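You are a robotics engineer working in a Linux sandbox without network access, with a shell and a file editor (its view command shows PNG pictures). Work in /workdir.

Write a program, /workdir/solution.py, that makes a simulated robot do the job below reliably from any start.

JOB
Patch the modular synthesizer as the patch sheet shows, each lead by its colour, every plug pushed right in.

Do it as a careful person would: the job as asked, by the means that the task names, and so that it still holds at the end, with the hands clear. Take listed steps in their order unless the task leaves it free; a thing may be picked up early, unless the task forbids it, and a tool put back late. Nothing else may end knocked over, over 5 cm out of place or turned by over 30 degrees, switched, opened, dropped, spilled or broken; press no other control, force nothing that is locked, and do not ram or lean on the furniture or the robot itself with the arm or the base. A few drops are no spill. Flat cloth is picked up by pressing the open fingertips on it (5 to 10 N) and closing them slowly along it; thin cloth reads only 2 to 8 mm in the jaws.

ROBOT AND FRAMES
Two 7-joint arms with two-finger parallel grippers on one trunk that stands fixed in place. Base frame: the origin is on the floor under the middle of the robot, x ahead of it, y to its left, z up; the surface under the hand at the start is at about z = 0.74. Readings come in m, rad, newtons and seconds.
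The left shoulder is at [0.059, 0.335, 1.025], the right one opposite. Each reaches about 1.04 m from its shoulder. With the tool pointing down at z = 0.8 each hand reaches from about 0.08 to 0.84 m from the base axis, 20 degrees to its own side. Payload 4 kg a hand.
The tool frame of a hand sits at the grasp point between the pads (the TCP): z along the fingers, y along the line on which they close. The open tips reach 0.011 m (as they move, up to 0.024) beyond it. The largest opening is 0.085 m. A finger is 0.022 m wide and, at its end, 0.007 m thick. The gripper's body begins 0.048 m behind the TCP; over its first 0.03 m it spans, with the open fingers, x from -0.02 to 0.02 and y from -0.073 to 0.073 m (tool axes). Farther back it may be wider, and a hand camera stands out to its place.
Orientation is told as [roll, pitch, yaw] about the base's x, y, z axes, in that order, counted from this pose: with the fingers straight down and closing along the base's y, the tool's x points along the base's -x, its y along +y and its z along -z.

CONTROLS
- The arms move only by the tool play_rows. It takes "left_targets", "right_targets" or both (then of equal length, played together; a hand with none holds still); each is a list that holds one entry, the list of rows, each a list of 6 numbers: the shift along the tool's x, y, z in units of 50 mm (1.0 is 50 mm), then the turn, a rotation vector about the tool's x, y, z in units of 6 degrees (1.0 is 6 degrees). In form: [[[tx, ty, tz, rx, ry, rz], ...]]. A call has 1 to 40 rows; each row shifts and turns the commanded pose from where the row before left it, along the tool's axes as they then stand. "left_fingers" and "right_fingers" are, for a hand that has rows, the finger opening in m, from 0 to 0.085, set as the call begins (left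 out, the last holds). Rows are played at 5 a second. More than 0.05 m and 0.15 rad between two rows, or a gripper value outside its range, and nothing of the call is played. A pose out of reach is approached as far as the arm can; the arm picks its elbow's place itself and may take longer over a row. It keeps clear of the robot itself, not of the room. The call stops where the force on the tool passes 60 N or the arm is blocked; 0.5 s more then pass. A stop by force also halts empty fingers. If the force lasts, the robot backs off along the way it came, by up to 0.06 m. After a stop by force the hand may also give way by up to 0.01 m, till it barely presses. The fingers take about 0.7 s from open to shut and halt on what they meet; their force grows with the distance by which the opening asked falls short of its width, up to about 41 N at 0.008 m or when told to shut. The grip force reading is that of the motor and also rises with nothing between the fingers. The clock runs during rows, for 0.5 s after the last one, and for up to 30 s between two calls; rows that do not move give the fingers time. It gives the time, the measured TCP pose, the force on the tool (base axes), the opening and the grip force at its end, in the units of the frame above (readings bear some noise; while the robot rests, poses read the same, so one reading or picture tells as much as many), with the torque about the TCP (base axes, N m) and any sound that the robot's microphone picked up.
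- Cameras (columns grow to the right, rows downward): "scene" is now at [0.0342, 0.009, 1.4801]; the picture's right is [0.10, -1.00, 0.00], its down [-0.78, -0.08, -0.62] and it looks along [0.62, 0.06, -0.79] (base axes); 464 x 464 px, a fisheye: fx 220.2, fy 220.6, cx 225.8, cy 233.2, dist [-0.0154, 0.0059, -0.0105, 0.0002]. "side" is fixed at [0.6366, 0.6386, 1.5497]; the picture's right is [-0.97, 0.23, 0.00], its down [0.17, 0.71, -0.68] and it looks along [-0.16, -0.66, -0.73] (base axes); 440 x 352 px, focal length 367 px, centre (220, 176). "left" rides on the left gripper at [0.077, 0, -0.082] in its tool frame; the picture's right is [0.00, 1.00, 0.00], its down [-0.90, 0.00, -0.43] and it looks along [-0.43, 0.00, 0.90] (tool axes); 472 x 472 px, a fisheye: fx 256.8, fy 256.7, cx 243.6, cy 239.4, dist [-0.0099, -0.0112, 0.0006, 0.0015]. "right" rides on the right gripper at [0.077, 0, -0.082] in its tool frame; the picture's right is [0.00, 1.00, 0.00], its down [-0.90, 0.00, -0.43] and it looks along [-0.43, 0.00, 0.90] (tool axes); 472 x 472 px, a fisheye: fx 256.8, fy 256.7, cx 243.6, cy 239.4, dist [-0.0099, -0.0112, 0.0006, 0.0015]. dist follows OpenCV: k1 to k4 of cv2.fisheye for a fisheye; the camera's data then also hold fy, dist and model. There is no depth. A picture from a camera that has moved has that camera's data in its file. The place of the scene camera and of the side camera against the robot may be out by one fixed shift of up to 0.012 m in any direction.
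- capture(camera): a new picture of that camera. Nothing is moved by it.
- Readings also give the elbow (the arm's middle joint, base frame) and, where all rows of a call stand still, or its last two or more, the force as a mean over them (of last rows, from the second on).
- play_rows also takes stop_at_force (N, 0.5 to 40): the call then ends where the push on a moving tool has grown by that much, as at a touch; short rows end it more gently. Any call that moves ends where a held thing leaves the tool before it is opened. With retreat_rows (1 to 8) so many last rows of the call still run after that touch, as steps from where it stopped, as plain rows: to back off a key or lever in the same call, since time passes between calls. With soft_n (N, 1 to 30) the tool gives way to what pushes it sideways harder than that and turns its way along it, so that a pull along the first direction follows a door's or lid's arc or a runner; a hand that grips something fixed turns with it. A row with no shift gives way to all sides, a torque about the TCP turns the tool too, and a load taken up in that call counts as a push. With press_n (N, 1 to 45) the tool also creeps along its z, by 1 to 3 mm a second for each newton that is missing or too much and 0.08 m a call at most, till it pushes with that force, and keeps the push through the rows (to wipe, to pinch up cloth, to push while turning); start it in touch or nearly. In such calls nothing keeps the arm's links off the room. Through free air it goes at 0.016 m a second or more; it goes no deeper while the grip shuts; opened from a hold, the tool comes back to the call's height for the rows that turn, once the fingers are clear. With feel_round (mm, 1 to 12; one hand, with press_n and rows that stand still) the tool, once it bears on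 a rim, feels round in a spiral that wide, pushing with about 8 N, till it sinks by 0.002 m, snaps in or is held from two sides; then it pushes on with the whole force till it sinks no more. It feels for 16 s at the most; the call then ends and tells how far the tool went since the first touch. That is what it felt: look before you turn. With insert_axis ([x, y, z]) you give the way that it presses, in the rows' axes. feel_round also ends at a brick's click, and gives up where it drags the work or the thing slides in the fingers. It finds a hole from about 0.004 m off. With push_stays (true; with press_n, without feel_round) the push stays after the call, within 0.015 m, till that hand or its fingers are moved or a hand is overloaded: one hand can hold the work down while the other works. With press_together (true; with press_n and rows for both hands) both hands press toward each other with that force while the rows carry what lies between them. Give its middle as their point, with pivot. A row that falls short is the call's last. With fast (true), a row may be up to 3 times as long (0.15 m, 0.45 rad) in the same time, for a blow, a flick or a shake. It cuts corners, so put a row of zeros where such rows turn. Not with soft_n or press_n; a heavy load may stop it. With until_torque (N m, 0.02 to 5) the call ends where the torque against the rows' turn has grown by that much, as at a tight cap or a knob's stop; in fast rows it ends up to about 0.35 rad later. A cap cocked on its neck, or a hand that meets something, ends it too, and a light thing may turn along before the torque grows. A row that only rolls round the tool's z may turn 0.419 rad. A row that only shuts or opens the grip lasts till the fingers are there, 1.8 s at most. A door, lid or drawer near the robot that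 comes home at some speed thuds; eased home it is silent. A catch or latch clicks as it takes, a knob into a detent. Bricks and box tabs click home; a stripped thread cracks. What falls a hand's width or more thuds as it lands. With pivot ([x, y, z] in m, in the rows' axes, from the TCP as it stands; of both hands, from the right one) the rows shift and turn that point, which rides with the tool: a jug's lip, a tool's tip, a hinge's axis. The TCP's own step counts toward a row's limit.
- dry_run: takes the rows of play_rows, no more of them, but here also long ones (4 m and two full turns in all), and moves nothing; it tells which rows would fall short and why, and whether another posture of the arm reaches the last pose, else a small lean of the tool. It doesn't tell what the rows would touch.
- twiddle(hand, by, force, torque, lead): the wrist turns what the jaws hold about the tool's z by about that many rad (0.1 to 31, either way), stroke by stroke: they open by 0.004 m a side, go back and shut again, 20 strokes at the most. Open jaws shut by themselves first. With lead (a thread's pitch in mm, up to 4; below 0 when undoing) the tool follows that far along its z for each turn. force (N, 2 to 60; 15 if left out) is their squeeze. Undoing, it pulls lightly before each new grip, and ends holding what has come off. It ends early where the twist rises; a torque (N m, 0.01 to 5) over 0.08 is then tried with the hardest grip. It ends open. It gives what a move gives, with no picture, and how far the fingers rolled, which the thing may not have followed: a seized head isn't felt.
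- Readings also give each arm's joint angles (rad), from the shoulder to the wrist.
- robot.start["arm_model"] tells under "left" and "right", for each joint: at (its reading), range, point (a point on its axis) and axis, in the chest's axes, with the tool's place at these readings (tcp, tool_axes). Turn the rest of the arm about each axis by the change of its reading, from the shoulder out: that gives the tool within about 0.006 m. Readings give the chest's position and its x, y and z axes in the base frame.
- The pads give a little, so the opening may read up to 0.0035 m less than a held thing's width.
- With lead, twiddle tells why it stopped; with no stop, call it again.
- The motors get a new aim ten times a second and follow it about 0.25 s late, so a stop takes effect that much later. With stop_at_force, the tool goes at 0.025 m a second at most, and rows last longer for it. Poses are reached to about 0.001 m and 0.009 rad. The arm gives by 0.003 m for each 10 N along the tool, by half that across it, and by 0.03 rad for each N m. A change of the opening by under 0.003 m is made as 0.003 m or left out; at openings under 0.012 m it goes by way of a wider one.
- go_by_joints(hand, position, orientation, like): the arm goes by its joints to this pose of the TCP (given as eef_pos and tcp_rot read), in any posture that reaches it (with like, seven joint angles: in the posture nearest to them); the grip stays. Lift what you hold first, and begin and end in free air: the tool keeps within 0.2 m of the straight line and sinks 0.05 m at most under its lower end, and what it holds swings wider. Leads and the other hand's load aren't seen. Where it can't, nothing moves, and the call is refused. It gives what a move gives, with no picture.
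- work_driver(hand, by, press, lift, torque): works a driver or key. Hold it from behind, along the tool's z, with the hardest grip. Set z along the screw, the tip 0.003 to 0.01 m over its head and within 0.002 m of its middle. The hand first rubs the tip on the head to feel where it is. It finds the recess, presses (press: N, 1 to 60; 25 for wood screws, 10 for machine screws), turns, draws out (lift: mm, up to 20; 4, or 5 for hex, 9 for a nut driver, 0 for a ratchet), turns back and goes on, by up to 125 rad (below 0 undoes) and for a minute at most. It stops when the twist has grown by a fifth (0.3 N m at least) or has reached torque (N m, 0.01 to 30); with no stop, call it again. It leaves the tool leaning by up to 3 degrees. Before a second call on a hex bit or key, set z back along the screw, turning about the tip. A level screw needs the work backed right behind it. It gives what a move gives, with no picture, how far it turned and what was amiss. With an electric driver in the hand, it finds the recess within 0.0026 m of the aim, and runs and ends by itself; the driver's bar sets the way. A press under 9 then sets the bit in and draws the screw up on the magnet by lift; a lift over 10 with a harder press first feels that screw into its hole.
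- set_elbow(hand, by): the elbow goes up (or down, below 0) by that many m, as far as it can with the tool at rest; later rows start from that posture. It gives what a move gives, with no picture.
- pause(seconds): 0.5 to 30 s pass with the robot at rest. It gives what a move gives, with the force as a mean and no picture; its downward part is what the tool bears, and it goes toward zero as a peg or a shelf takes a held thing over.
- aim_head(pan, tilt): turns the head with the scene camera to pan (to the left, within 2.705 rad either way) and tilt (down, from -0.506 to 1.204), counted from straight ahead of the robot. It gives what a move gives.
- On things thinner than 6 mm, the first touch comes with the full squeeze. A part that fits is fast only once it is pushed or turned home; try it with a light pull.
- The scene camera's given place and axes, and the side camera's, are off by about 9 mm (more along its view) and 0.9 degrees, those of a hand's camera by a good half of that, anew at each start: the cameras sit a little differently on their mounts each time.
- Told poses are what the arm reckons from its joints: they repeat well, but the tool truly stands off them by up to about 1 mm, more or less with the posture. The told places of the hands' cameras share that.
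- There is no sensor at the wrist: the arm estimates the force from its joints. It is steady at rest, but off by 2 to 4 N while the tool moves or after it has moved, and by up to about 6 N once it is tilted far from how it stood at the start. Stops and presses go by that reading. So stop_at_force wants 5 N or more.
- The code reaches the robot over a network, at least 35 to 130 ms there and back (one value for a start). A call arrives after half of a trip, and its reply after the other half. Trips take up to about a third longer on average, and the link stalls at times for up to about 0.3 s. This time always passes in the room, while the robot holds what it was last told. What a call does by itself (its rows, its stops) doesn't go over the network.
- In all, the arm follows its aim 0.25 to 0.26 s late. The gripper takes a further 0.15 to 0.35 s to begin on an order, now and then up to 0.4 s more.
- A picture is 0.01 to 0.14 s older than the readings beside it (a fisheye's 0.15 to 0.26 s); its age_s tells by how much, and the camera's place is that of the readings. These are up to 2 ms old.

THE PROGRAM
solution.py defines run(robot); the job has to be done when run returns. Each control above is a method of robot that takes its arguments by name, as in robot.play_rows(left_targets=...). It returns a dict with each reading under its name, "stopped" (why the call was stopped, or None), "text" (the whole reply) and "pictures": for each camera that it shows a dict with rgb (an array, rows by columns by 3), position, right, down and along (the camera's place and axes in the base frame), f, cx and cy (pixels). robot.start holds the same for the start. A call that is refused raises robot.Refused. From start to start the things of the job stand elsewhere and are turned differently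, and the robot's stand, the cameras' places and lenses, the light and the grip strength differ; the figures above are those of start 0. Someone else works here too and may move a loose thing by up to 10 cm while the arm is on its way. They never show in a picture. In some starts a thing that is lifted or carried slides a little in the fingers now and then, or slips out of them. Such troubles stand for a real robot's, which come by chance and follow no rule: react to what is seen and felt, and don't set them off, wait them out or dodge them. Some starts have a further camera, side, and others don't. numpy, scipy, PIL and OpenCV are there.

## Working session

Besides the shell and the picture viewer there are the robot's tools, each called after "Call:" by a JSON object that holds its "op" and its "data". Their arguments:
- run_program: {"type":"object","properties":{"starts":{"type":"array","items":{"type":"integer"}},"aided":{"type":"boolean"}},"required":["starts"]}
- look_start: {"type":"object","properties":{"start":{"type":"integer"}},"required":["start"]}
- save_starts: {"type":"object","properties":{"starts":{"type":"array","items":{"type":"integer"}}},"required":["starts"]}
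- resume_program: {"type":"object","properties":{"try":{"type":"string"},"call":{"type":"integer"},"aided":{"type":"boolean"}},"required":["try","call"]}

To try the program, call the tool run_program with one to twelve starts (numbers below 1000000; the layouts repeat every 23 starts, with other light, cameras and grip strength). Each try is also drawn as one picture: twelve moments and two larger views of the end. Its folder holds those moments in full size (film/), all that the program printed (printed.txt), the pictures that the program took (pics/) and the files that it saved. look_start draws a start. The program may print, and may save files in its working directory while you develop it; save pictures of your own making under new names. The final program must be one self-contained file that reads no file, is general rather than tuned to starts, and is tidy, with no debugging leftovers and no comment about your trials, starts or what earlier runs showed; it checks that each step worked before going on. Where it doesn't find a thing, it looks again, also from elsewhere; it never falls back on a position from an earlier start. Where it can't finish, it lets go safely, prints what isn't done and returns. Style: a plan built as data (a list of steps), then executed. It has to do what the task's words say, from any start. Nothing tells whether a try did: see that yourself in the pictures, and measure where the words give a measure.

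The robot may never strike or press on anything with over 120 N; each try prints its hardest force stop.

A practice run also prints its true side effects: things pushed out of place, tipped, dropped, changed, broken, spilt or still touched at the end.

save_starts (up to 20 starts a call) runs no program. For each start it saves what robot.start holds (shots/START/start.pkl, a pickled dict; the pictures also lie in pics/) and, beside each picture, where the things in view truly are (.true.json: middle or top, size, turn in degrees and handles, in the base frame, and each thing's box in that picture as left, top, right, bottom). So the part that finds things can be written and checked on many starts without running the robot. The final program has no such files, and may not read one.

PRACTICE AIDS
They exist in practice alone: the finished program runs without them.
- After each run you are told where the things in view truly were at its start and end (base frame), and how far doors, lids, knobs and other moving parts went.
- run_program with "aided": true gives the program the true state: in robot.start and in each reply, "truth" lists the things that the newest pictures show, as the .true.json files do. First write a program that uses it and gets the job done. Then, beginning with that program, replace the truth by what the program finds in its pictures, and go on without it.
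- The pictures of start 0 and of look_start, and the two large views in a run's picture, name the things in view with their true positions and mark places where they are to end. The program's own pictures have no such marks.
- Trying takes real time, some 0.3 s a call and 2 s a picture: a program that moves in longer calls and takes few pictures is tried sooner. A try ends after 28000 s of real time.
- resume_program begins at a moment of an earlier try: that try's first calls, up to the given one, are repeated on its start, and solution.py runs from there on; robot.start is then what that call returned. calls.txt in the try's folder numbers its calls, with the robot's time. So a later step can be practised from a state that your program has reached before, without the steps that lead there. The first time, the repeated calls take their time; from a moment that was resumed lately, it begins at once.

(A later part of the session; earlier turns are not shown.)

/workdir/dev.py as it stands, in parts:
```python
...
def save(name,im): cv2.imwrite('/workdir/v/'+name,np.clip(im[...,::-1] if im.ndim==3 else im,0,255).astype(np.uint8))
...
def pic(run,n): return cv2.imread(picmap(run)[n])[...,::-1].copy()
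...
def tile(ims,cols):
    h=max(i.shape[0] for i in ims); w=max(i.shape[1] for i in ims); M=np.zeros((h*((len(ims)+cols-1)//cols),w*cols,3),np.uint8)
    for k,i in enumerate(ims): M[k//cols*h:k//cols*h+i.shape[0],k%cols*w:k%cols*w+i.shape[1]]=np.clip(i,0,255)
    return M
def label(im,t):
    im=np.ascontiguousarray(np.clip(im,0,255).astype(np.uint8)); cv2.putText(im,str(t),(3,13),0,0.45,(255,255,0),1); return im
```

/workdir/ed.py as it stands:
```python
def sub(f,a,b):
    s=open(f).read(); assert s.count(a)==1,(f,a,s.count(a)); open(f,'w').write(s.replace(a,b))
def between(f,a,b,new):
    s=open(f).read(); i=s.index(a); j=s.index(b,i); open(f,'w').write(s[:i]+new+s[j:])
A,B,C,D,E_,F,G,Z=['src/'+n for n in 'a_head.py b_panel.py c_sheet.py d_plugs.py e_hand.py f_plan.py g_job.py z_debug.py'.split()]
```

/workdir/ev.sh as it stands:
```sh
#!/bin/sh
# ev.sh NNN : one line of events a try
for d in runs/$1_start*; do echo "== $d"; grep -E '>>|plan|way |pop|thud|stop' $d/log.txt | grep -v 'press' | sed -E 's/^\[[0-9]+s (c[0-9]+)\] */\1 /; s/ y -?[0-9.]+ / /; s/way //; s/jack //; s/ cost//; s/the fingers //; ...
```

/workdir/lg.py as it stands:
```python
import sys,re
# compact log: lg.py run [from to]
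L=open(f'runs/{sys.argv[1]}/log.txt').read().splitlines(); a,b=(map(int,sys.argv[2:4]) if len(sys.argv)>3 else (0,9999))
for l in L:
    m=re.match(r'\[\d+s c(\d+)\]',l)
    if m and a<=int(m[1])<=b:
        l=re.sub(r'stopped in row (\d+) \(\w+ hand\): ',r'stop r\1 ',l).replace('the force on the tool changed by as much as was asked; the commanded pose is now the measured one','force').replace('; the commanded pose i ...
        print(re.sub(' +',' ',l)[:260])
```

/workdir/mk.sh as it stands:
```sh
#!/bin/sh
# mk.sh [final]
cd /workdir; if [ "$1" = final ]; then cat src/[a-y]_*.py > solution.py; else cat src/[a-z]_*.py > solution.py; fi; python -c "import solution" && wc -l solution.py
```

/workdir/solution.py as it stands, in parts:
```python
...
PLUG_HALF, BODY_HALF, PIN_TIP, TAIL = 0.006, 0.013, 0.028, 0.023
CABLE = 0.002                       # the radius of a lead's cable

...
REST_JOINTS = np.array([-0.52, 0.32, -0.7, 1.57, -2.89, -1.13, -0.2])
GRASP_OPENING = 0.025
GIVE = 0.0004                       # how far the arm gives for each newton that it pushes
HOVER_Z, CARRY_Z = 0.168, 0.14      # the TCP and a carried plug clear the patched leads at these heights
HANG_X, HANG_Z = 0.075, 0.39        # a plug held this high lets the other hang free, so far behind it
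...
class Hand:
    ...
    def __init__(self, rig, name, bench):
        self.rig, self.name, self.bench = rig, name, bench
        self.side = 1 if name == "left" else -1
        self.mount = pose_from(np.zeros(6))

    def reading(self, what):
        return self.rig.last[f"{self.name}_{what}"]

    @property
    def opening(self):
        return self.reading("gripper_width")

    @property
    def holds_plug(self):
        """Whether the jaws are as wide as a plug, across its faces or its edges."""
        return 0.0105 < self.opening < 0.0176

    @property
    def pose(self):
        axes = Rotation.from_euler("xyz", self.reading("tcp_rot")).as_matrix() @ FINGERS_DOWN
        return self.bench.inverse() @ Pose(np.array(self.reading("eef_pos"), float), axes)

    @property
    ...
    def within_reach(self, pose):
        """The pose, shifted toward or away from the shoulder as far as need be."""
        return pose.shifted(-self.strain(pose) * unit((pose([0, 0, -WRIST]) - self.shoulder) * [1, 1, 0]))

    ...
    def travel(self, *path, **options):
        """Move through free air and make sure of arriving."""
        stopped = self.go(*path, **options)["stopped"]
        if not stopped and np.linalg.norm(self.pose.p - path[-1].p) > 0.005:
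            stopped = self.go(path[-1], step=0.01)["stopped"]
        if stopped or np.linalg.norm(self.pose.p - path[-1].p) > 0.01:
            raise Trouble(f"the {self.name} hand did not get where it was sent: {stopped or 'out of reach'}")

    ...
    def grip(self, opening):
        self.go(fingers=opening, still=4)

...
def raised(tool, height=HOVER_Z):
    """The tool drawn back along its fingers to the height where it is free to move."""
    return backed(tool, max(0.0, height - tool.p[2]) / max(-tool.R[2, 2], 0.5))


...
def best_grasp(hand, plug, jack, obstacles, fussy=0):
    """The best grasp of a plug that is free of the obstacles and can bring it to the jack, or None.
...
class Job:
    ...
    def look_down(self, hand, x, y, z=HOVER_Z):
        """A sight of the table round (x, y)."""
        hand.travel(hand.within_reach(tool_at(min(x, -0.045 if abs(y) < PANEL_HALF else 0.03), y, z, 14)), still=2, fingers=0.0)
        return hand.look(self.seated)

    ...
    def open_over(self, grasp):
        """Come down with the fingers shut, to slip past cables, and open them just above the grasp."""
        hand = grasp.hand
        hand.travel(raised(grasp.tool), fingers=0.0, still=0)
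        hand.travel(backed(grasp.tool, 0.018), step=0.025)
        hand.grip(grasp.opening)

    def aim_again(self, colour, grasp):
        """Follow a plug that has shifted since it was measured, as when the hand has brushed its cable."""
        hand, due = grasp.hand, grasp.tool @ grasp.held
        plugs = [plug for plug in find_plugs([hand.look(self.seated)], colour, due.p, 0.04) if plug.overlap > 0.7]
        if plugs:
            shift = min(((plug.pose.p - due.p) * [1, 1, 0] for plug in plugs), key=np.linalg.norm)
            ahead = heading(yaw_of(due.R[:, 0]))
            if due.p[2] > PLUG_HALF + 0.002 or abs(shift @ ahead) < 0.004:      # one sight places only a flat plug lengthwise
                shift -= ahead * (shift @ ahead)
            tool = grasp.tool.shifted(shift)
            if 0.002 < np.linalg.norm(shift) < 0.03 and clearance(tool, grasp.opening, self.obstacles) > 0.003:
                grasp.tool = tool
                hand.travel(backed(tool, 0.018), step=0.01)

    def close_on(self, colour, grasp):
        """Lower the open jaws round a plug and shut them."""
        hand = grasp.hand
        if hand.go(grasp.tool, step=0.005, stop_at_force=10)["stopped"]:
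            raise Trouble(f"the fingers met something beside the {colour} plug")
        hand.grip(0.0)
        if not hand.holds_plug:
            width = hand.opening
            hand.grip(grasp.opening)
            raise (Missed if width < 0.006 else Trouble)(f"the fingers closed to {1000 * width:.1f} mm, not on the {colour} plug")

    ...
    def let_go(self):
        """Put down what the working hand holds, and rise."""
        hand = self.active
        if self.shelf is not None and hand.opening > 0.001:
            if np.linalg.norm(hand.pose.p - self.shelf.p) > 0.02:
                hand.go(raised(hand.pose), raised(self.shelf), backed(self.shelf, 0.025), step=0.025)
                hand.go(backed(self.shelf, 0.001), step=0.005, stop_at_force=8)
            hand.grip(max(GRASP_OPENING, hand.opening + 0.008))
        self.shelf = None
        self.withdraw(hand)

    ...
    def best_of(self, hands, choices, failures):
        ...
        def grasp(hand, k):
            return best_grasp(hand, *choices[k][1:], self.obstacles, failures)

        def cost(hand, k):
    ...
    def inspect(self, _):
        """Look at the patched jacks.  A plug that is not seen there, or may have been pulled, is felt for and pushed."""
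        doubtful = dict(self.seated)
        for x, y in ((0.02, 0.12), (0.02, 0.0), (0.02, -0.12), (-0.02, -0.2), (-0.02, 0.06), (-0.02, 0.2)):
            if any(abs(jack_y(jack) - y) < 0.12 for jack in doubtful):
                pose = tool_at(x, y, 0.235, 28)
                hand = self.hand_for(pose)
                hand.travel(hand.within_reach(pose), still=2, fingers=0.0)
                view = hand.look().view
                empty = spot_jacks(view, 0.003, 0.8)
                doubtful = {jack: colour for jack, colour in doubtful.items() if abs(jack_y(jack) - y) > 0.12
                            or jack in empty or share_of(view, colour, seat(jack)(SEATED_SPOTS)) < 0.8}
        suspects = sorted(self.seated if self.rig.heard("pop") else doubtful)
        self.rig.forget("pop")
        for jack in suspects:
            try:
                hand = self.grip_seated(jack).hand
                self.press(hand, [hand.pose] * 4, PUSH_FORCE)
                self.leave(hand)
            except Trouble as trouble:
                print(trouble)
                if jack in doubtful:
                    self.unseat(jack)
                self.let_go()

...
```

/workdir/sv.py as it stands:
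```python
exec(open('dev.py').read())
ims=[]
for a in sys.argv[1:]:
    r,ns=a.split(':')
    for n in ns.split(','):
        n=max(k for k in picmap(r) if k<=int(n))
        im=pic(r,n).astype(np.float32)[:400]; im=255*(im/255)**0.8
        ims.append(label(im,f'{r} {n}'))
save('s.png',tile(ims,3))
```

```bash
cd /workdir && grep -hE '>>' runs/028_start*/log.txt | cut -c1-170; python - <<'EOF'
exec(open('dev.py').read())
import re
ims=[]
for r in ('028_start18','028_start22'):
    for n in re.findall(r'PIC (\d+)',open(f'runs/{r}/log.txt').read()):
        im=255*(pic(r,int(n))[:340].astype(np.float32)/255)**0.8
        ims.append(label(cv2.resize(im,None,fx=.56,fy=.56,interpolation=cv2.INTER_AREA),f"{r[4:]} {n}"))
save('s.png',tile(ims,6))
EOF
```

```text
[106s c45] >> EXP green 0.0025 ['3.2/5N', '3.2/6N', '3.2/6N', '3.2/5N', '3.2/6N', '3.2/5N']
[114s c50] >> PIC 50
[118s c52] >> empty 2.0/0N
[160s c69] >> EXP red 0.003 ['3.2/5N', '3.2/5N', '3.2/5N', '3.2/5N', '3.2/5N', '3.2/5N']
[168s c74] >> PIC 74
[172s c76] >> empty 2.0/0N
[212s c93] >> EXP white 0.002 ['3.2/5N', '3.2/5N', '3.2/5N', '3.2/4N', '3.2/5N', '3.2/5N']
[220s c98] >> PIC 98
[224s c100] >> empty 2.0/0N
[260s c117] >> EXP blue 0.0025 ['3.2/5N', '3.2/5N', '3.2/6N', '3.2/5N', '3.2/6N', '3.2/6N']
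[268s c122] >> PIC 122
[272s c124] >> empty 2.0/0N
[315s c141] >> EXP yellow 0.003 ['3.6/2N', '3.6/2N', '3.2/2N', '3.2/2N', '3.2/1N', '2.7/0N']
[323s c146] >> PIC 146
[327s c148] >> empty 2.0/0N
[368s c166] >> EXP green 0.002 ['3.2/6N', '3.2/5N', '3.2/5N', '3.2/5N', '3.2/4N', '3.2/5N']
[377s c171] >> PIC 171
[381s c173] >> empty 2.0/0N
[111s c44] >> EXP green 0.0025 ['3.2/5N', '3.2/4N', '3.2/4N', '3.2/4N', '3.2/4N', '3.2/5N']
[120s c49] >> PIC 49
[124s c51] >> empty 2.2/0N
[165s c68] >> EXP red 0.003 ['3.2/3N', '3.2/3N', '3.2/3N', '3.2/3N', '3.2/3N', '3.2/3N']
[174s c73] >> PIC 73
[178s c75] >> empty 4.0/0N
[217s c92] >> EXP white 0.002 ['3.2/6N', '3.2/4N', '3.2/5N', '3.2/5N', '3.2/5N', '3.2/5N']
[226s c97] >> PIC 97
[230s c99] >> empty 2.2/0N
[272s c116] >> EXP blue 0.0025 ['3.2/6N', '3.2/5N', '3.2/5N', '3.2/5N', '3.2/5N', '3.2/5N']
[280s c121] >> PIC 121
[284s c123] >> empty 2.2/0N
[335s c140] >> EXP yellow 0.003 ['3.2/4N', '3.2/5N', '3.2/4N', '3.2/4N', '3.2/4N', '3.2/4N']
[343s c145] >> PIC 145
[347s c147] >> empty 4.0/0N
[388s c164] >> EXP green 0.002 ['3.2/7N', '3.2/7N', '3.2/7N', '3.2/7N', '3.2/7N', '3.2/6N']
[396s c169] >> PIC 169
[401s c171] >> empty 2.2/0N
```

View /workdir/v/s.png

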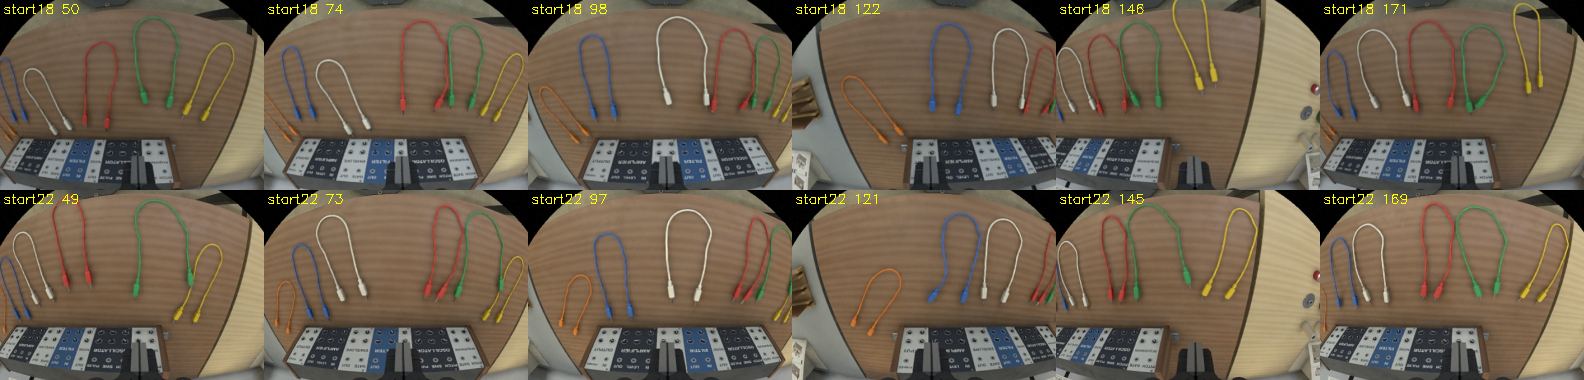

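```bash
cd /workdir && python lg.py 027_start12 138 200 | cut -c1-200 | tail -32; echo; python lg.py 027_start20 505 527 | cut -c1-200
```

```text
[286s c139] find yellow [135, 137, 139] (-159.8,180.4,7.4) y-3.7 p-5.0 ov 0.86 | (-151.8,239.4,7.6) y-2.8 p-5.5 ov 0.86 TRUE (-148.7,238.9,6.0) y-2 t0 | (-157.1,179.0,6.0) y-4 t0
[286s c139] settled (-151.8,239.4,6.0) y-2.8 p0.0 
[286s c139] settled (-159.8,180.4,6.0) y-3.7 p0.0 
[286s c139] lane yellow 0.16 0.24 cost 4.6 opening 0.0
[296s c143] find yellow [143] (-158.8,180.3,6.0) y-4.1 p-0.4 ov 0.86 TRUE (-148.7,238.9,6.0) y-2 t0 | (-157.1,179.0,6.0) y-4 t0
[296s c143] aim due (-159.8,180.4,6.0) y-3.7 p0.0 shift [0. 0. 0.]
[296s c143] pick left yellow lean 22.0 cost 0.0 q [ 0.1 0.6 -0.2 2.2 -1.4 -0.2 -1.9]
[300s c145] gripped 0.012 tool err [ 0.3 0.4 -0. ]
[302s c146] way yellow jack 8 y -0.03 direct [-0.1418 0.18 ] cost 1.1
[305s c148] share yellow 1.0 TRUE (-141.7,192.3,7.0) y87 t0 | (-45.4,-29.9,142.0) y1 t-1
[314s c153] play press {'heard': 'snap'} (-15.8,-30.2,107.7) y-0.1 p0.3 [-17 5 6] TRUE (-13.4,-31.1,108.0) y-0 t0
[325s c163] find yellow [159, 161, 163] (-136.5,189.6,8.1) y88.9 p2.7 ov 0.86 TRUE (-135.5,190.2,8.0) y90 t0 | (-13.4,-31.1,108.0) y-0 t0
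[325s c163] settled (-136.5,189.6,6.0) y88.9 p-0.0 crossed
[339s c167] find yellow [167] (-137.1,192.5,6.0) y90.8 p-0.3 ov 0.86 TRUE (-135.5,190.2,8.0) y90 t0 | (-13.4,-31.1,108.0) y-0 t0
[339s c167] aim due (-136.5,189.6,6.0) y88.9 p0.0 shift [0. 0. 0.]
[339s c167] pick left yellow lean 22.0 cost 1.3 q [ 0.3 0.9 -0.2 1.5 -2.5 -1. -2.3]
[343s c169] gripped 0.0172 tool err [0.2 0. 0.3]
[349s c172] share yellow 1.0 TRUE (-48.1,180.5,139.0) y-8 t-9 | (-13.4,-31.1,108.0) y-0 t0
[357s c177] play press (-24.2,178.8,106.3) y-0.2 p0.1 [-16 0 2] TRUE (-23.1,178.0,104.0) y0 t-26 | (-13.4,-31.1,108.0) y-0 t0
[359s c178] play press (-22.7,178.9,102.3) y-0.0 p-4.5 [-24 0 0] TRUE (-22.1,178.0,101.0) y0 t-33 | (-13.4,-31.1,108.0) y-0 t0
[361s c179] play press (-24.4,178.6,106.9) y-0.0 p5.6 [-24 0 2] TRUE (-24.1,178.0,105.0) y0 t-23 | (-13.4,-31.1,108.0) y-0 t0
[364s c180] play press (-20.7,179.1,99.2) y-0.1 p-9.6 [-23 -1 -3] TRUE (-20.1,178.0,98.0) y0 t-40 | (-13.4,-31.1,108.0) y-0 t0
[367s c181] play press (-24.5,178.9,108.2) y-0.0 p11.2 [-24 -1 0] TRUE (-24.1,178.0,106.0) y0 t-20 | (-13.4,-31.1,108.0) y-0 t0
[370s c182] play press (-18.1,179.0,95.9) y-0.0 p-14.0 [-26 0 -2] TRUE (-18.1,178.0,96.0) y0 t-47 | (-13.4,-31.1,108.0) y-0 t0
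[373s c183] >> the yellow plug does not go into its jack
[380s c185] play row 6 (left hand): F (-135.8,185.4,18.1) y88.7 p0.1 [-2 -1 2] TRUE (-13.4,-31.1,108.0) y-0 t0
[389s c190] find yellow [190] (-133.4,186.5,6.0) y85.5 p-0.0 ov 0.86 | (-16.9,-40.1,6.0) y-7.2 p-0.0 ov 0.70 TRUE (-130.8,186.2,7.0) y84 t0 | (-13.4,-31.1,108.0) y-0 t0
[395s c196] find yellow [192, 194, 196] (-132.5,186.2,7.7) y84.4 p1.7 ov 0.88 TRUE (-130.8,186.2,7.0) y84 t0 | (-13.4,-31.1,108.0) y-0 t0
[395s c196] settled (-132.5,186.2,6.0) y84.4 p-0.0 crossed
[407s c200] find yellow [200] (-132.1,188.4,6.0) y85.8 p-0.3 ov 0.86 TRUE (-130.8,186.2,7.0) y84 t0 | (-13.4,-31.1,108.0) y-0 t0
[407s c200] aim due (-132.5,186.2,6.0) y64.4 p-0.0 shift [0. 0. 0.]
[407s c200] pick left yellow lean 22.0 cost 3.4 q [ 0.4 0.8 -0.1 1.7 -2.5 -0.7 -2. ]

[1026s c505] find white [501, 503, 505] (-122.4,-281.6,8.2) y20.0 p-1.0 ov 0.84 | (-90.7,-227.3,11.2) y19.6 p2.7 ov 0.80 TRUE (-88.0,-223.9,8.0) y-71 t10 | (-121.7,-280.4,6.0) y2 t0
[1026s c505] settled (-122.4,-281.6,6.0) y20.0 p-0.0 
[1026s c505] settled (-90.7,-227.3,6.0) y19.6 p-0.0 
[1026s c505] lane white -0.28 -0.2 cost 4.0 opening 0.0
[1035s c509] find white [509] (-85.2,-225.7,6.0) y17.7 p-0.0 ov 0.78 TRUE (-88.0,-223.9,8.0) y-71 t10 | (-121.7,-280.4,6.0) y2 t0
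[1036s c510] aim due (-90.7,-227.3,6.0) y19.6 p0.0 shift [5.5 1.6 0. ]
[1036s c510] pick right white lean 22.0 cost 0.1 q [ 0.1 0.7 -0.3 2. -2. -0.2 -1.1]
[1040s c512] gripped 0.012 tool err [0.4 0.2 0.2]
[1042s c513] way white jack 12 y -0.15 direct [-0.1124 -0.2816] cost 0.0
[1044s c515] share white 1.0 TRUE (-54.7,-148.3,142.0) y0 t10 | (-104.7,-268.6,6.0) y173 t0
[1052s c520] play press (-23.8,-150.4,107.9) y-0.2 p-0.1 [-16 -1 3] TRUE (-28.7,-150.3,110.0) y0 t10
[1054s c521] play press (-23.8,-150.2,106.0) y-0.3 p-4.7 [-23 -3 5] TRUE (-28.7,-150.3,108.0) y0 t5
[1056s c522] play press (-23.3,-150.2,110.0) y-0.1 p5.5 [-20 -4 6] TRUE (-27.7,-150.3,112.0) y0 t15
[1059s c523] play press (-24.0,-149.3,102.7) y-0.2 p-9.4 [-25 -2 5] TRUE (-28.7,-149.3,104.0) y0 t1
[1062s c524] play press (-23.3,-149.2,110.8) y0.0 p10.7 [-20 -1 4] TRUE (-27.7,-149.3,113.0) y0 t21
[1065s c525] play press (-23.0,-147.8,97.4) y0.1 p-14.3 [-25 -1 2] TRUE (-27.7,-147.3,99.0) y0 t-4
[1067s c526] >> the white plug does not go into its jack
```

```bash
cd /workdir && cat > /tmp/e3.py <<'EOF'
exec(open('ed.py').read())
sub(A,"GRASP_OPENING = 0.025\n","GRASP_OPENING = 0.025\nSHUT = 0.002                        # an opening that squeezes a plug hard, but a cable only lightly\n")
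sub(A,"CABLE = 0.002   ","CABLE = 0.0016  ")
sub(E_,'''    @property
    def holds_plug(self):''','''    @property
    def empty(self):
        """Whether the jaws have shut on nothing."""
        return self.opening < SHUT + 0.0007

    @property
    def holds_plug(self):''')
sub(G,"y, z, 14)), still=2, fingers=0.0)","y, z, 14)), still=2, fingers=SHUT)")
sub(G,"hand.travel(raised(grasp.tool), fingers=0.0, still=0)","hand.travel(raised(grasp.tool), fingers=SHUT, still=0)")
sub(G,'''        hand.grip(0.0)
        if not hand.holds_plug:''','''        hand.grip(SHUT)
        if not hand.holds_plug:''')
sub(G,'''            hand.grip(0.0)
            if hand.opening < 0.001:
                break''','''            hand.grip(SHUT)
            if hand.empty:
                break''')
sub(G,"if self.shelf is not None and hand.opening > 0.001:","if self.shelf is not None and not hand.empty:")
sub(G,'''        hand.grip(0.0)
        self.shelf = hand.pose
        if hand.opening < 0.001:''','''        hand.grip(SHUT)
        self.shelf = hand.pose
        if hand.empty:''')
sub(G,"hand.travel(hand.within_reach(pose), still=2, fingers=0.0)","hand.travel(hand.within_reach(pose), still=2, fingers=SHUT)")
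sub(G,"abs(shift @ ahead) < 0.004:","abs(shift @ ahead) < 0.007:")
sub(G,'''            return best_grasp(hand, *choices[k][1:], self.obstacles, failures)
''','''            _, plug, jack = choices[k]
            others = [other.pose([[-BODY_HALF, 0, 0], [BODY_HALF, 0, 0]]) for _, other, _ in choices if other is not plug]
            return best_grasp(hand, plug, jack, np.vstack([self.obstacles, *others]), failures)
''')
EOF
python /tmp/e3.py && ./mk.sh && grep -n "fingers=0.0\|grip(0.0)" solution.py
```

```text
1559 solution.py
1035:            hand.travel(hand.within_reach(tool_at(x, y, z, 42)), still=2, fingers=0.085)
1065:            hand.travel(hand.within_reach(hand.bench.inverse() @ bench @ tool_at(x, middle + y, z, tilt, yaw)), still=3, fingers=0.0)
```

Call:
{"op": "run_program", "data": {"starts": [0,12,20,21,4,13,15,16], "aided": true}}

```text
start 0: the program ran to its end; ended at 1150 s after 561 calls; force stops 0; side effects: none; picture: runs/029_start0/film.png
truly, at the start (base frame, m): yellow patch lead middle [0.436, 0.32, 0.742]; yellow patch plug middle [0.546, 0.339, 0.746], turned -94.0 degrees; yellow patch plug middle [0.541, 0.285, 0.746], turned -94.0 degrees; green patch lead middle [0.528, 0.168, 0.743]; green patch plug middle [0.632, 0.206, 0.746], turned -84.0 degrees; green patch plug middle [0.638, 0.153, 0.746], turned -84.0 degrees; red patch lead middle [0.468, 0.091, 0.743]; red patch plug middle [0.579, 0.095, 0.746], turned -101.0 degrees; red patch plug middle [0.568, 0.043, 0.746], turned -103.0 degrees; white patch lead middle [0.557, 0.026, 0.744]; white patch plug middle [0.659, 0.082, 0.746], turned -74.0 degrees; white patch plug middle [0.661, 0.028, 0.746], turned -73.0 degrees; blue patch lead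 middle [0.558, -0.048, 0.744]; blue patch plug middle [0.661, -0.032, 0.746], turned -96.0 degrees; blue patch plug middle [0.668, -0.085, 0.746], turned -97.0 degrees; orange patch lead middle [0.591, -0.342, 0.743]
truly, at the end (base frame, m): yellow patch lead middle [0.611, 0.095, 0.823]; yellow patch plug middle [0.69, -0.01, 0.848], turned -90.0 degrees; yellow patch plug middle [0.689, 0.2, 0.848], turned -90.0 degrees; green patch lead middle [0.596, -0.032, 0.818]; green patch plug middle [0.69, 0.02, 0.848], turned -90.0 degrees; green patch plug middle [0.69, -0.07, 0.848], turned 50.0 degrees; red patch lead middle [0.599, 0.198, 0.802]; red patch plug middle [0.69, 0.231, 0.848], turned -91.0 degrees; red patch plug middle [0.69, 0.17, 0.848], turned -90.0 degrees; white patch lead middle [0.596, -0.151, 0.815]; white patch plug middle [0.69, -0.16, 0.848], turned 122.0 degrees; white patch plug middle [0.69, -0.13, 0.848], turned -90.0 degrees; blue patch lead middle [0.614, 0.09, 0.799]; blue patch plug middle [0.69, 0.05, 0.848], turned -90.0 degrees; blue patch plug middle [0.69, 0.11, 0.848], turned 41.0 degrees; orange patch lead middle [0.594, -0.069, 0.82]
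seated 12 real 2039

start 12: the program ran to its end; ended at 775 s after 390 calls; force stops 0; side effects: none; picture: runs/029_start12/film.png
truly, at the start (base frame, m): yellow patch lead middle [0.444, 0.286, 0.743]; yellow patch plug middle [0.553, 0.309, 0.746], turned -92.0 degrees; yellow patch plug middle [0.551, 0.255, 0.746], turned -92.0 degrees; green patch lead middle [0.525, 0.236, 0.743]; green patch plug middle [0.631, 0.241, 0.746], turned -96.0 degrees; green patch plug middle [0.625, 0.188, 0.746], turned -96.0 degrees; red patch lead middle [0.506, 0.139, 0.743]; red patch plug middle [0.616, 0.154, 0.746], turned -96.0 degrees; red patch plug middle [0.61, 0.1, 0.746], turned -96.0 degrees; white patch lead middle [0.521, 0.057, 0.743]; white patch plug middle [0.628, 0.028, 0.746], turned -119.0 degrees; white patch plug middle [0.601, -0.019, 0.746], turned -119.0 degrees; blue patch lead middle [0.561, -0.145, 0.743]; blue patch plug middle [0.662, -0.099, 0.746], turned -80.0 degrees; blue patch plug middle [0.672, -0.152, 0.746], turned -80.0 degrees; orange patch lead middle [0.463, -0.213, 0.743]
truly, at the end (base frame, m): yellow patch lead middle [0.603, 0.143, 0.818]; yellow patch plug middle [0.69, 0.25, 0.848], turned -90.0 degrees; yellow patch plug middle [0.69, 0.04, 0.848], turned -91.0 degrees; green patch lead middle [0.624, 0.007, 0.805]; green patch plug middle [0.69, 0.07, 0.848], turned -90.0 degrees; green patch plug middle [0.69, -0.02, 0.848], turned 93.0 degrees; red patch lead middle [0.623, 0.202, 0.85]; red patch plug middle [0.69, 0.28, 0.848], turned -81.0 degrees; red patch plug middle [0.69, 0.22, 0.848], turned 98.0 degrees; white patch lead middle [0.604, -0.104, 0.804]; white patch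 plug middle [0.69, -0.08, 0.848], turned -90.0 degrees; white patch plug middle [0.69, -0.11, 0.848], turned 85.0 degrees; blue patch lead middle [0.602, 0.109, 0.835]; blue patch plug middle [0.69, 0.1, 0.848], turned -89.0 degrees; blue patch plug middle [0.69, 0.16, 0.848], turned -90.0 degrees; orange patch lead middle [0.595, -0.017, 0.819]
seated 12 real 906

start 20: the program ran to its end; ended at 716 s after 389 calls; force stops 0; side effects: none; picture: runs/029_start20/film.png
truly, at the start (base frame, m): yellow patch lead middle [0.498, 0.43, 0.743]; yellow patch plug middle [0.609, 0.441, 0.746], turned -98.0 degrees; yellow patch plug middle [0.601, 0.388, 0.746], turned -98.0 degrees; green patch lead middle [0.502, 0.276, 0.743]; green patch plug middle [0.611, 0.258, 0.746], turned -114.0 degrees; green patch plug middle [0.59, 0.208, 0.746], turned -114.0 degrees; red patch lead middle [0.496, 0.125, 0.743]; red patch plug middle [0.599, 0.168, 0.746], turned -82.0 degrees; red patch plug middle [0.607, 0.115, 0.746], turned -82.0 degrees; white patch lead middle [0.511, 0.086, 0.743]; white patch plug middle [0.62, 0.065, 0.746], turned -115.0 degrees; white patch plug middle [0.597, 0.017, 0.746], turned -115.0 degrees; blue patch lead middle [0.437, -0.104, 0.743]; blue patch plug middle [0.544, -0.076, 0.746], turned -89.0 degrees; blue patch plug middle [0.545, -0.13, 0.746], turned -89.0 degrees; orange patch lead middle [0.51, -0.257, 0.743]
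truly, at the end (base frame, m): yellow patch lead middle [0.565, 0.145, 0.837]; yellow patch plug middle [0.64, 0.041, 0.848], turned -91.0 degrees; yellow patch plug middle [0.64, 0.25, 0.848], turned -90.0 degrees; green patch lead middle [0.547, 0.031, 0.81]; green patch plug middle [0.64, -0.02, 0.848], turned 91.0 degrees; green patch plug middle [0.64, 0.071, 0.848], turned 89.0 degrees; red patch lead middle [0.555, 0.252, 0.803]; red patch plug middle [0.64, 0.22, 0.848], turned 92.0 degrees; red patch plug middle [0.64, 0.28, 0.848], turned -90.0 degrees; white patch lead middle [0.553, -0.091, 0.807]; white patch plug middle [0.64, -0.11, 0.848], turned -90.0 degrees; white patch plug middle [0.64, -0.08, 0.848], turned -90.0 degrees; blue patch lead middle [0.545, 0.135, 0.819]; blue patch plug middle [0.64, 0.1, 0.848], turned -90.0 degrees; blue patch plug middle [0.64, 0.16, 0.848], turned -90.0 degrees; orange patch lead middle [0.545, -0.017, 0.819]
seated 12 real 873

start 21: the program ran to its end; ended at 693 s after 379 calls; force stops 0; side effects: none; picture: runs/029_start21/film.png
truly, at the start (base frame, m): yellow patch lead middle [0.197, 0.678, 0.743]; yellow patch plug middle [0.299, 0.724, 0.746], turned -80.0 degrees; yellow patch plug middle [0.308, 0.671, 0.746], turned -80.0 degrees; green patch lead middle [0.31, 0.552, 0.743]; green patch plug middle [0.365, 0.648, 0.746], turned -44.0 degrees; green patch plug middle [0.404, 0.61, 0.746], turned -44.0 degrees; red patch lead middle [0.435, 0.41, 0.743]; red patch plug middle [0.451, 0.52, 0.746], turned -23.0 degrees; red patch plug middle [0.501, 0.499, 0.746], turned -23.0 degrees; white patch lead middle [0.575, 0.365, 0.743]; white patch plug middle [0.581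, 0.475, 0.746], turned -17.0 degrees; white patch plug middle [0.633, 0.459, 0.746], turned -17.0 degrees; blue patch lead middle [0.5, 0.263, 0.743]; blue patch plug middle [0.575, 0.344, 0.746], turned -57.0 degrees; blue patch plug middle [0.605, 0.299, 0.746], turned -57.0 degrees; orange patch lead middle [0.78, 0.243, 0.743]
truly, at the end (base frame, m): yellow patch lead middle [0.473, 0.537, 0.832]; yellow patch plug middle [0.601, 0.516, 0.848], turned -45.0 degrees; yellow patch plug middle [0.452, 0.664, 0.848], turned -45.0 degrees; green patch lead middle [0.546, 0.443, 0.824]; green patch plug middle [0.58, 0.537, 0.848], turned 30.0 degrees; green patch plug middle [0.643, 0.474, 0.848], turned 135.0 degrees; red patch lead middle [0.383, 0.595, 0.812]; red patch plug middle [0.431, 0.686, 0.848], turned -45.0 degrees; red patch plug middle [0.474, 0.643, 0.848], turned -45.0 degrees; white patch lead middle [0.641, 0.34, 0.82]; white patch plug middle [0.707, 0.41, 0.848], turned -62.0 degrees; white patch plug middle [0.686, 0.431, 0.848], turned 135.0 degrees; blue patch lead middle [0.472, 0.513, 0.806]; blue patch plug middle [0.516, 0.601, 0.848], turned -45.0 degrees; blue patch plug middle [0.558, 0.558, 0.848], turned -45.0 degrees; orange patch lead middle [0.573, 0.408, 0.819]
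seated 12 real 785

start 4: the program ran to its end; ended at 706 s after 386 calls; force stops 0; side effects: none; picture: runs/029_start4/film.png
truly, at the start (base frame, m): yellow patch lead middle [0.736, -0.172, 0.744]; yellow patch plug middle [0.844, -0.197, 0.746], turned -117.0 degrees; yellow patch plug middle [0.819, -0.245, 0.746], turned -117.0 degrees; green patch lead middle [0.701, -0.237, 0.744]; green patch plug middle [0.751, -0.335, 0.746], turned -167.0 degrees; green patch plug middle [0.699, -0.348, 0.746], turned -167.0 degrees; red patch lead middle [0.557, -0.294, 0.743]; red patch plug middle [0.647, -0.359, 0.746], turned -140.0 degrees; red patch plug middle [0.605, -0.394, 0.746], turned -140.0 degrees; white patch lead middle [0.502, -0.448, 0.745]; white patch plug middle [0.604, -0.486, 0.746], turned -124.0 degrees; white patch plug middle [0.574, -0.531, 0.746], turned -124.0 degrees; blue patch lead middle [0.415, -0.372, 0.743]; blue patch plug middle [0.514, -0.423, 0.746], turned -131.0 degrees; blue patch plug middle [0.479, -0.464, 0.746], turned -131.0 degrees; orange patch lead middle [0.341, -0.549, 0.743]
truly, at the end (base frame, m): yellow patch lead middle [0.641, -0.365, 0.824]; yellow patch plug middle [0.622, -0.495, 0.848], turned -136.0 degrees; yellow patch plug middle [0.771, -0.346, 0.848], turned -135.0 degrees; green patch lead middle [0.552, -0.441, 0.818]; green patch plug middle [0.643, -0.474, 0.848], turned 49.0 degrees; green patch plug middle [0.58, -0.537, 0.848], turned 45.0 degrees; red patch lead middle [0.701, -0.276, 0.813]; red patch plug middle [0.792, -0.325, 0.848], turned -135.0 degrees; red patch plug middle [0.749, -0.368, 0.848], turned -134.0 degrees; white patch lead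 middle [0.461, -0.524, 0.814]; white patch plug middle [0.516, -0.601, 0.848], turned 61.0 degrees; white patch plug middle [0.537, -0.58, 0.848], turned 100.0 degrees; blue patch lead middle [0.629, -0.365, 0.803]; blue patch plug middle [0.664, -0.453, 0.848], turned 98.0 degrees; blue patch plug middle [0.707, -0.41, 0.848], turned -135.0 degrees; orange patch lead middle [0.516, -0.47, 0.815]
seated 12 real 826

start 13: the program crashed; ended at 1501 s after 728 calls; force stops 0; side effects: patch white b is still touched; picture: runs/029_start13/film.png
truly, at the start (base frame, m): yellow patch lead middle [0.572, 0.316, 0.743]; yellow patch plug middle [0.682, 0.327, 0.746], turned -98.0 degrees; yellow patch plug middle [0.674, 0.274, 0.746], turned -98.0 degrees; green patch lead middle [0.533, 0.199, 0.743]; green patch plug middle [0.643, 0.212, 0.746], turned -98.0 degrees; green patch plug middle [0.636, 0.158, 0.746], turned -98.0 degrees; red patch lead middle [0.497, 0.09, 0.745]; red patch plug middle [0.609, 0.079, 0.746], turned -105.0 degrees; red patch plug middle [0.592, 0.039, 0.746], turned -107.0 degrees; white patch lead middle [0.56, 0.053, 0.743]; white patch plug middle [0.666, 0.021, 0.746], turned -121.0 degrees; white patch plug middle [0.638, -0.025, 0.746], turned -120.0 degrees; blue patch lead middle [0.561, -0.103, 0.743]; blue patch plug middle [0.672, -0.11, 0.746], turned -108.0 degrees; blue patch plug middle [0.655, -0.161, 0.746], turned -108.0 degrees; orange patch lead middle [0.588, -0.32, 0.743]
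truly, at the end (base frame, m): yellow patch lead middle [0.645, 0.104, 0.839]; yellow patch plug middle [0.69, -0.01, 0.848], turned 90.0 degrees; yellow patch plug middle [0.69, 0.2, 0.848], turned 69.0 degrees; green patch lead middle [0.6, -0.03, 0.827]; green patch plug middle [0.69, -0.07, 0.848], turned -90.0 degrees; green patch plug middle [0.69, 0.02, 0.848], turned -90.0 degrees; red patch lead middle [0.603, 0.197, 0.799]; red patch plug middle [0.69, 0.23, 0.848], turned -90.0 degrees; red patch plug middle [0.69, 0.17, 0.848], turned -90.0 degrees; white patch lead middle [0.59, -0.147, 0.823]; white patch plug middle [0.69, -0.13, 0.848], turned 109.0 degrees; white patch plug middle [0.658, -0.161, 0.88], turned 89.0 degrees; blue patch lead middle [0.611, 0.093, 0.801]; blue patch plug middle [0.69, 0.11, 0.848], turned 93.0 degrees; blue patch plug middle [0.69, 0.05, 0.848], turned -90.0 degrees; orange patch lead middle [0.595, -0.064, 0.82]
Traceback (most recent call last):
  File "solution.py", line 1559, in run
    _run(robot); _dump(); _bi.print('seated',len(_D.job.seated),'real',round(_tm.time()-_D.t0))
    ~~~~^^^^^^^
  File "solution.py", line 1465, in run
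    actions[step.action](step)
    ~~~~~~~~~~~~~~~~~~~~^^^^^^
  File "solution.py", line 1414, in patch_lead
    (self.begin if loose else self.finish)(step, plugs or self.search(step.colour), failures)
    ~~~~~~~~~~~~~~~~~~~~~~~~~~~~~~~~~~~~~~^^^^^^^^^^^^^^^^^^^^^^^^^^^^^^^^^^^^^^^^^^^^^^^^^^^
  File "solution.py", line 1354, in finish
    self.insert(step.colour, own, jack)
    ~~~~~~~~~~~^^^^^^^^^^^^^^^^^^^^^^^^
  File "solution.py", line 1248, in insert
    self.carry(grasp, [-0.05, jack_y(jack), CARRY_Z], step=0.025, still=2)
    ~~~~~~~~~~^^^^^^^^^^^^^^^^^^^^^^^^^^^^^^^^^^^^^^^^^^^^^^^^^^^^^^^^^^^^
  File "solution.py", line 1173, in carry
    hand.travel(*[hand.within_reach(hand.stretched(plug_pose(place, yaw) @ grasp.held.inverse())) for place in places], **options)
    ~~~~~~~~~~~^^^^^^^^^^^^^^^^^^^^^^^^^^^^^^^^^^^^^^^^^^^^^^^^^^^^^^^^^^^^^^^^^^^^^^^^^^^^^^^^^^^^^^^^^^^^^^^^^^^^^^^^^^^^^^^^^^^
  File "solution.py", line 723, in travel
    stopped = self.go(*path, **options)["stopped"]
              ~~~~~~~^^^^^^^^^^^^^^^^^^
  File "solution.py", line 716, in go
    reply = self.rig.call("play_rows", **{f"{self.name}_targets": [rows[first:first + 40]]}, **options)
  File "solution.py", line 1489, in g
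    r=f(*a,**k); after(r,*a,**k); return r
                 ~~~~~^^^^^^^^^^
  File "solution.py", line 1503, in _called
    if r.get('time_s',0)>1500: _dump(); raise RuntimeError('cut off by the debug layer')
                                        ^^^^^^^^^^^^^^^^^^^^^^^^^^^^^^^^^^^^^^^^^^^^^^^^
RuntimeError: cut off by the debug layer

start 15: the program ran to its end; ended at 699 s after 379 calls; force stops 0; side effects: none; picture: runs/029_start15/film.png
truly, at the start (base frame, m): yellow patch lead middle [0.545, 0.393, 0.743]; yellow patch plug middle [0.651, 0.357, 0.746], turned -123.0 degrees; yellow patch plug middle [0.622, 0.312, 0.746], turned -123.0 degrees; green patch lead middle [0.534, 0.187, 0.743]; green patch plug middle [0.624, 0.252, 0.746], turned -68.0 degrees; green patch plug middle [0.644, 0.202, 0.746], turned -68.0 degrees; red patch lead middle [0.525, 0.087, 0.743]; red patch plug middle [0.634, 0.106, 0.746], turned -94.0 degrees; red patch plug middle [0.631, 0.052, 0.746], turned -94.0 degrees; white patch lead middle [0.483, -0.083, 0.744]; white patch plug middle [0.584, -0.039, 0.746], turned -81.0 degrees; white patch plug middle [0.595, -0.092, 0.746], turned -81.0 degrees; blue patch lead middle [0.567, -0.11, 0.743]; blue patch plug middle [0.675, -0.084, 0.746], turned -91.0 degrees; blue patch plug middle [0.675, -0.139, 0.746], turned -91.0 degrees; orange patch lead middle [0.559, -0.19, 0.743]
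truly, at the end (base frame, m): yellow patch lead middle [0.616, 0.094, 0.833]; yellow patch plug middle [0.69, -0.01, 0.848], turned -90.0 degrees; yellow patch plug middle [0.69, 0.2, 0.848], turned -90.0 degrees; green patch lead middle [0.602, -0.024, 0.816]; green patch plug middle [0.69, -0.07, 0.848], turned -90.0 degrees; green patch plug middle [0.69, 0.02, 0.848], turned -90.0 degrees; red patch lead middle [0.59, 0.206, 0.816]; red patch plug middle [0.69, 0.23, 0.848], turned -90.0 degrees; red patch plug middle [0.69, 0.17, 0.848], turned -90.0 degrees; white patch lead middle [0.605, -0.151, 0.803]; white patch plug middle [0.69, -0.13, 0.848], turned -90.0 degrees; white patch plug middle [0.69, -0.16, 0.848], turned 89.0 degrees; blue patch lead middle [0.597, 0.079, 0.805]; blue patch plug middle [0.69, 0.11, 0.848], turned -90.0 degrees; blue patch plug middle [0.69, 0.05, 0.848], turned -90.0 degrees; orange patch lead middle [0.606, -0.077, 0.81]
seated 12 real 831

start 16: the program ran to its end; ended at 743 s after 400 calls; force stops 0; side effects: none; picture: runs/029_start16/film.png
truly, at the start (base frame, m): yellow patch lead middle [0.548, 0.159, 0.743]; yellow patch plug middle [0.649, 0.205, 0.746], turned -79.0 degrees; yellow patch plug middle [0.659, 0.152, 0.746], turned -79.0 degrees; green patch lead middle [0.529, 0.026, 0.743]; green patch plug middle [0.613, 0.106, 0.746], turned -59.0 degrees; green patch plug middle [0.631, 0.053, 0.746], turned -57.0 degrees; red patch lead middle [0.493, -0.075, 0.744]; red patch plug middle [0.59, -0.032, 0.746], turned -81.0 degrees; red patch plug middle [0.606, -0.074, 0.746], turned -81.0 degrees; white patch lead middle [0.528, -0.109, 0.743]; white patch plug middle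 [0.637, -0.131, 0.746], turned -116.0 degrees; white patch plug middle [0.614, -0.18, 0.746], turned -116.0 degrees; blue patch lead middle [0.551, -0.247, 0.743]; blue patch plug middle [0.662, -0.234, 0.746], turned -98.0 degrees; blue patch plug middle [0.655, -0.288, 0.746], turned -98.0 degrees; orange patch lead middle [0.601, -0.39, 0.743]
truly, at the end (base frame, m): yellow patch lead middle [0.614, -0.005, 0.835]; yellow patch plug middle [0.69, -0.11, 0.848], turned -90.0 degrees; yellow patch plug middle [0.69, 0.1, 0.848], turned -90.0 degrees; green patch lead middle [0.602, -0.124, 0.817]; green patch plug middle [0.69, -0.17, 0.848], turned -90.0 degrees; green patch plug middle [0.69, -0.08, 0.848], turned -90.0 degrees; red patch lead middle [0.595, 0.091, 0.813]; red patch plug middle [0.69, 0.07, 0.848], turned 90.0 degrees; red patch plug middle [0.69, 0.13, 0.848], turned 80.0 degrees; white patch lead middle [0.594, -0.264, 0.836]; white patch plug middle [0.69, -0.26, 0.848], turned 87.0 degrees; white patch plug middle [0.69, -0.23, 0.848], turned 90.0 degrees; blue patch lead middle [0.599, -0.019, 0.803]; blue patch plug middle [0.69, 0.01, 0.848], turned -90.0 degrees; blue patch plug middle [0.69, -0.05, 0.848], turned -90.0 degrees; orange patch lead middle [0.595, -0.165, 0.819]
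seated 12 real 889
```

```bash
cd /workdir; ./ev.sh 029
```

```text
== runs/029_start0
c27 plan red blue green yellow orange white None;c40 red 2 lift [-0.1   0.29] 2.0;c93 blue 6 lift [-0.1  -0.08] 3.0;c140 >> tow green;c156 >> the left hand did not get where it was sent: out of reach;c175 >> tow green;c192 >> missed the green lead;c208 >> the green lead is not where it was expected;c210 >> tow green;c221 >> missed the green lead;c236 >> met something beside the green plug;c254 >> closed to 1.1 mm, not on the green plug;c256 >> tow green;c298 green 7 lift [-0.1  -0.11] 3.0;c322 >> met something beside the green plug;c337 >> met something beside the green plug;c370 >> the yellow lead is not where it was expected;c387 yellow 1 lift [-0.1   0.29] 3.8;c443 orange 11 direct [ 0.0065 -0.33  ] 0.2;c483 >> tow white;c518 white 12 direct [-0.0825 -0.2443] 1.0;c561 >> all leads are patched;
== runs/029_start12
c27 plan white green yellow blue red orange None;c40 white 12 lift [-0.1  -0.04] 2.0;c88 green 7 lift [-0.1   0.14] 3.0;c140 yellow 8 direct [-0.1422  0.18  ] 1.1;c181 >> tow blue;c220 blue 4 direct [-0.1729  0.2662] 5.1;c260 >> tow red;c295 red 0 lift [-0.1   0.32] 6.0;c345 orange 11 direct [-0.1248 -0.3073] 0.8;c390 >> all leads are patched;
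== runs/029_start13
c38 plan red blue yellow green orange white None;c51 red 2 lift [-0.1   0.23] 3.1;c105 blue 6 lift [-0.1  -0.08] 3.0;c130 >> met something beside the blue plug;c147 >> closed to 0.0 mm, not on the blue plug;c164 >> closed to 0.0 mm, not on the blue plug;c166 >> lay anew blue;c172 {'heard': 'pop'} (-49.3,29.8,108.4) yaw 0.1 pitch -0.2 [ 2 -1 -1]    T;c172 blue 6 lift [-0.1  -0.11] 3.0;c214 >> tow yellow;c225 >> missed the yellow lead;c237 >> tow yellow;c240 >> the right hand did not get where it was sent: stopped in row 4 (rig;c258 >> tow yellow;c293 yellow 8 direct [-0.1531 -0.115 ] 1.7;c328 >> the yellow plug does not go into its jack;c341 >> lay anew yellow;c347 {'heard': 'pop'} (-49.7,-29.5,108.4) yaw -0.2 pitch -0.1 [ 1 -1 -2]   ;c347 yellow 8 lift [-0.1  -0.14] 3.0;c394 >> the yellow plug does not go into its jack;c416 >> the right hand did not get where it was sent: out of reach;c425 >> lay anew yellow;c431 {'heard': 'pop'} (-48.8,-29.8,107.8) yaw 0.1 pitch -0.1 [1 0 0]    TRU;c431 yellow 8 lift [-0.1  -0.17] 3.0;c478 >> the yellow plug does not go into its jack;c500 >> the right hand did not get where it was sent: out of reach;c539 >> tow green;c577 green 10 direct [-0.0712 -0.2116] 0.4;c625 orange 11 direct [-0.0029 -0.3034] 0.0;c666 >> tow white;c704 white 12 direct [-0.1327 -0.2742] 0.0;
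== runs/029_start15
c27 plan blue white green yellow red orange None;c40 blue 4 lift [-0.14 -0.02] 2.3;c90 white 12 lift [-0.1  -0.04] 3.0;c142 green 7 direct [-0.0709  0.21  ] 1.4;c186 yellow 1 direct [-0.0434  0.339 ] 0.0;c224 >> tow red;c262 red 2 direct [-0.086   0.2914] 0.4;c299 >> tow orange;c335 orange 11 direct [-0.0952 -0.3142] 0.8;c379 >> all leads are patched;
== runs/029_start16
c27 plan green blue yellow red orange white None;c40 green 7 direct [-0.0809  0.1838] 0.0;c86 blue 6 lift [-0.1   0.14] 3.0;c137 yellow 1 direct [-0.0467  0.2844] 1.5;c178 >> tow red;c221 red 2 direct [-0.0854  0.254 ] 0.8;c278 orange 11 direct [ 0.0136 -0.33  ] 0.0;c319 >> tow white;c354 white 12 direct [-0.1561 -0.2706] 0.0;c400 >> all leads are patched;
== runs/029_start20
c27 plan red blue green yellow orange white None;c40 red 0 lift [-0.1  0.1] 2.0;c89 blue 6 direct [-0.0994 -0.18  ] 0.1;c131 >> tow green;c166 green 7 direct [-0.0781 -0.2008] 0.0;c214 yellow 1 direct [-0.0374  0.3702] 0.4;c262 orange 11 direct [-0.0264 -0.3069] 0.0;c300 >> tow white;c335 white 12 direct [-0.1428 -0.2722] 0.0;c389 >> all leads are patched;
== runs/029_start21
c16 plan red blue yellow green orange white None;c29 red 0 direct [-0.0868  0.0271] 0.0;c86 blue 4 lift [-0.1  -0.02] 3.0;c138 yellow 1 direct [-0.0702  0.3325] 0.4;c179 >> tow green;c215 green 10 direct [-0.1015 -0.2953] 0.0;c263 orange 11 direct [ 0.0399 -0.33  ] 0.2;c304 >> tow white;c339 white 12 direct [-0.1184 -0.2732] 0.0;c379 >> all leads are patched;
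== runs/029_start4
c16 plan red blue yellow orange green white None;c29 red 0 direct [-0.0881  0.0293] 0.0;c76 blue 4 lift [-0.1   0.01] 3.3;c125 yellow 8 lift [-0.1  -0.17] 3.0;c178 orange 11 direct [-0.0735 -0.3269] 0.0;c216 >> tow green;c256 green 10 direct [-0.0628 -0.2401] 1.6;c301 >> tow white;c342 white 12 direct [-0.1137 -0.2798] 1.5;c386 >> all leads are patched;
```

```bash
cd /workdir && python lg.py 029_start0 140 256 | grep -v 'find\|lane' | cut -c1-170; python sv.py 029_start0:27,130,144,160,179,214,233,252,314,331,368,380
```

```text
[271s c140] settled (-72.1,185.5,6.0) y6.5 p-0.0 
[271s c140] settled (-65.6,131.7,6.0) y5.9 p-0.0 
[271s c140] >> tow green
[277s c146] pinch (-240.0,149.5,1.6) y75.0 p-0.0 -2.46 24
[313s c155] play {'left hand out of reach, approached as far as the arm can': 'row 8 (row 8: joint 5, 6 at its end (1 is at the shoulder); short by 0.004 m and 0.0 rad)'}
[313s c156] play {'left hand out of reach, approached as far as the arm can': 'row 1 (row 1: joint 5, 6 at its end (1 is at the shoulder); short by 0.006 m and 0.0 rad)'}
[313s c156] >> the left hand did not get where it was sent: out of reach
[349s c175] settled (-114.5,11.7,6.0) y-113.5 p0.0 crowded 
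[349s c175] >> tow green
[364s c181] pinch None None 0
[379s c187] pinch (-93.2,-3.3,1.6) y-21.7 p0.0 1.07 3
[404s c192] >> the fingers missed the green lead
[429s c208] >> the green lead is not where it was expected
[443s c210] >> tow green
[448s c216] pinch (-100.3,64.5,1.6) y-20.6 p-0.0 0.89 4
[466s c221] >> the fingers missed the green lead
[467s c222] play row 3 (left hand): the held thing left the tool (-99.7,64.8,65.6) y-20.6 p22.0 [ 0 2 -1] TRUE 
[476s c231] settled (-129.0,-29.4,6.0) y-139.4 p0.0 crossed
[476s c231] settled (-87.4,-4.9,13.7) y159.4 p25.6 crowded crossed
[493s c235] aim due (-129.0,-29.4,6.0) y-99.4 p0.0 shift [0. 0. 0.]
[493s c235] pick left green lean 22.0 cost 7.6 q [-0.1 1.3 -1.2 1.3 -2.2 -1. 0.7]
[495s c236] play row 5 (left hand): F (-125.5,-28.9,16.9) y-99.2 p-0.1 [0 0 1] TRUE 
[495s c236] >> the fingers met something beside the green plug
[508s c246] settled (-112.5,17.0,23.4) y74.9 p52.8 crowded crossed
[508s c246] settled (-73.6,3.5,14.3) y-153.4 p-31.0 crossed
[526s c251] aim due (-112.5,17.0,23.4) y54.9 p52.8 shift [-11.9 8.3 0. ]
[526s c251] pick left green lean 42.0 cost 7.0 q [ 0.1 1. -0.7 1.2 -2.7 -1.1 -1.7]
[536s c254] >> the fingers closed to 1.1 mm, not on the green plug
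[541s c256] play row 4 (left hand): the held thing left the tool (-106.0,53.1,196.5) y54.6 p52.5 [-2 2 0] TRUE (-121.8,17.5,131.0) y0 t71
[541s c256] >> tow green
```

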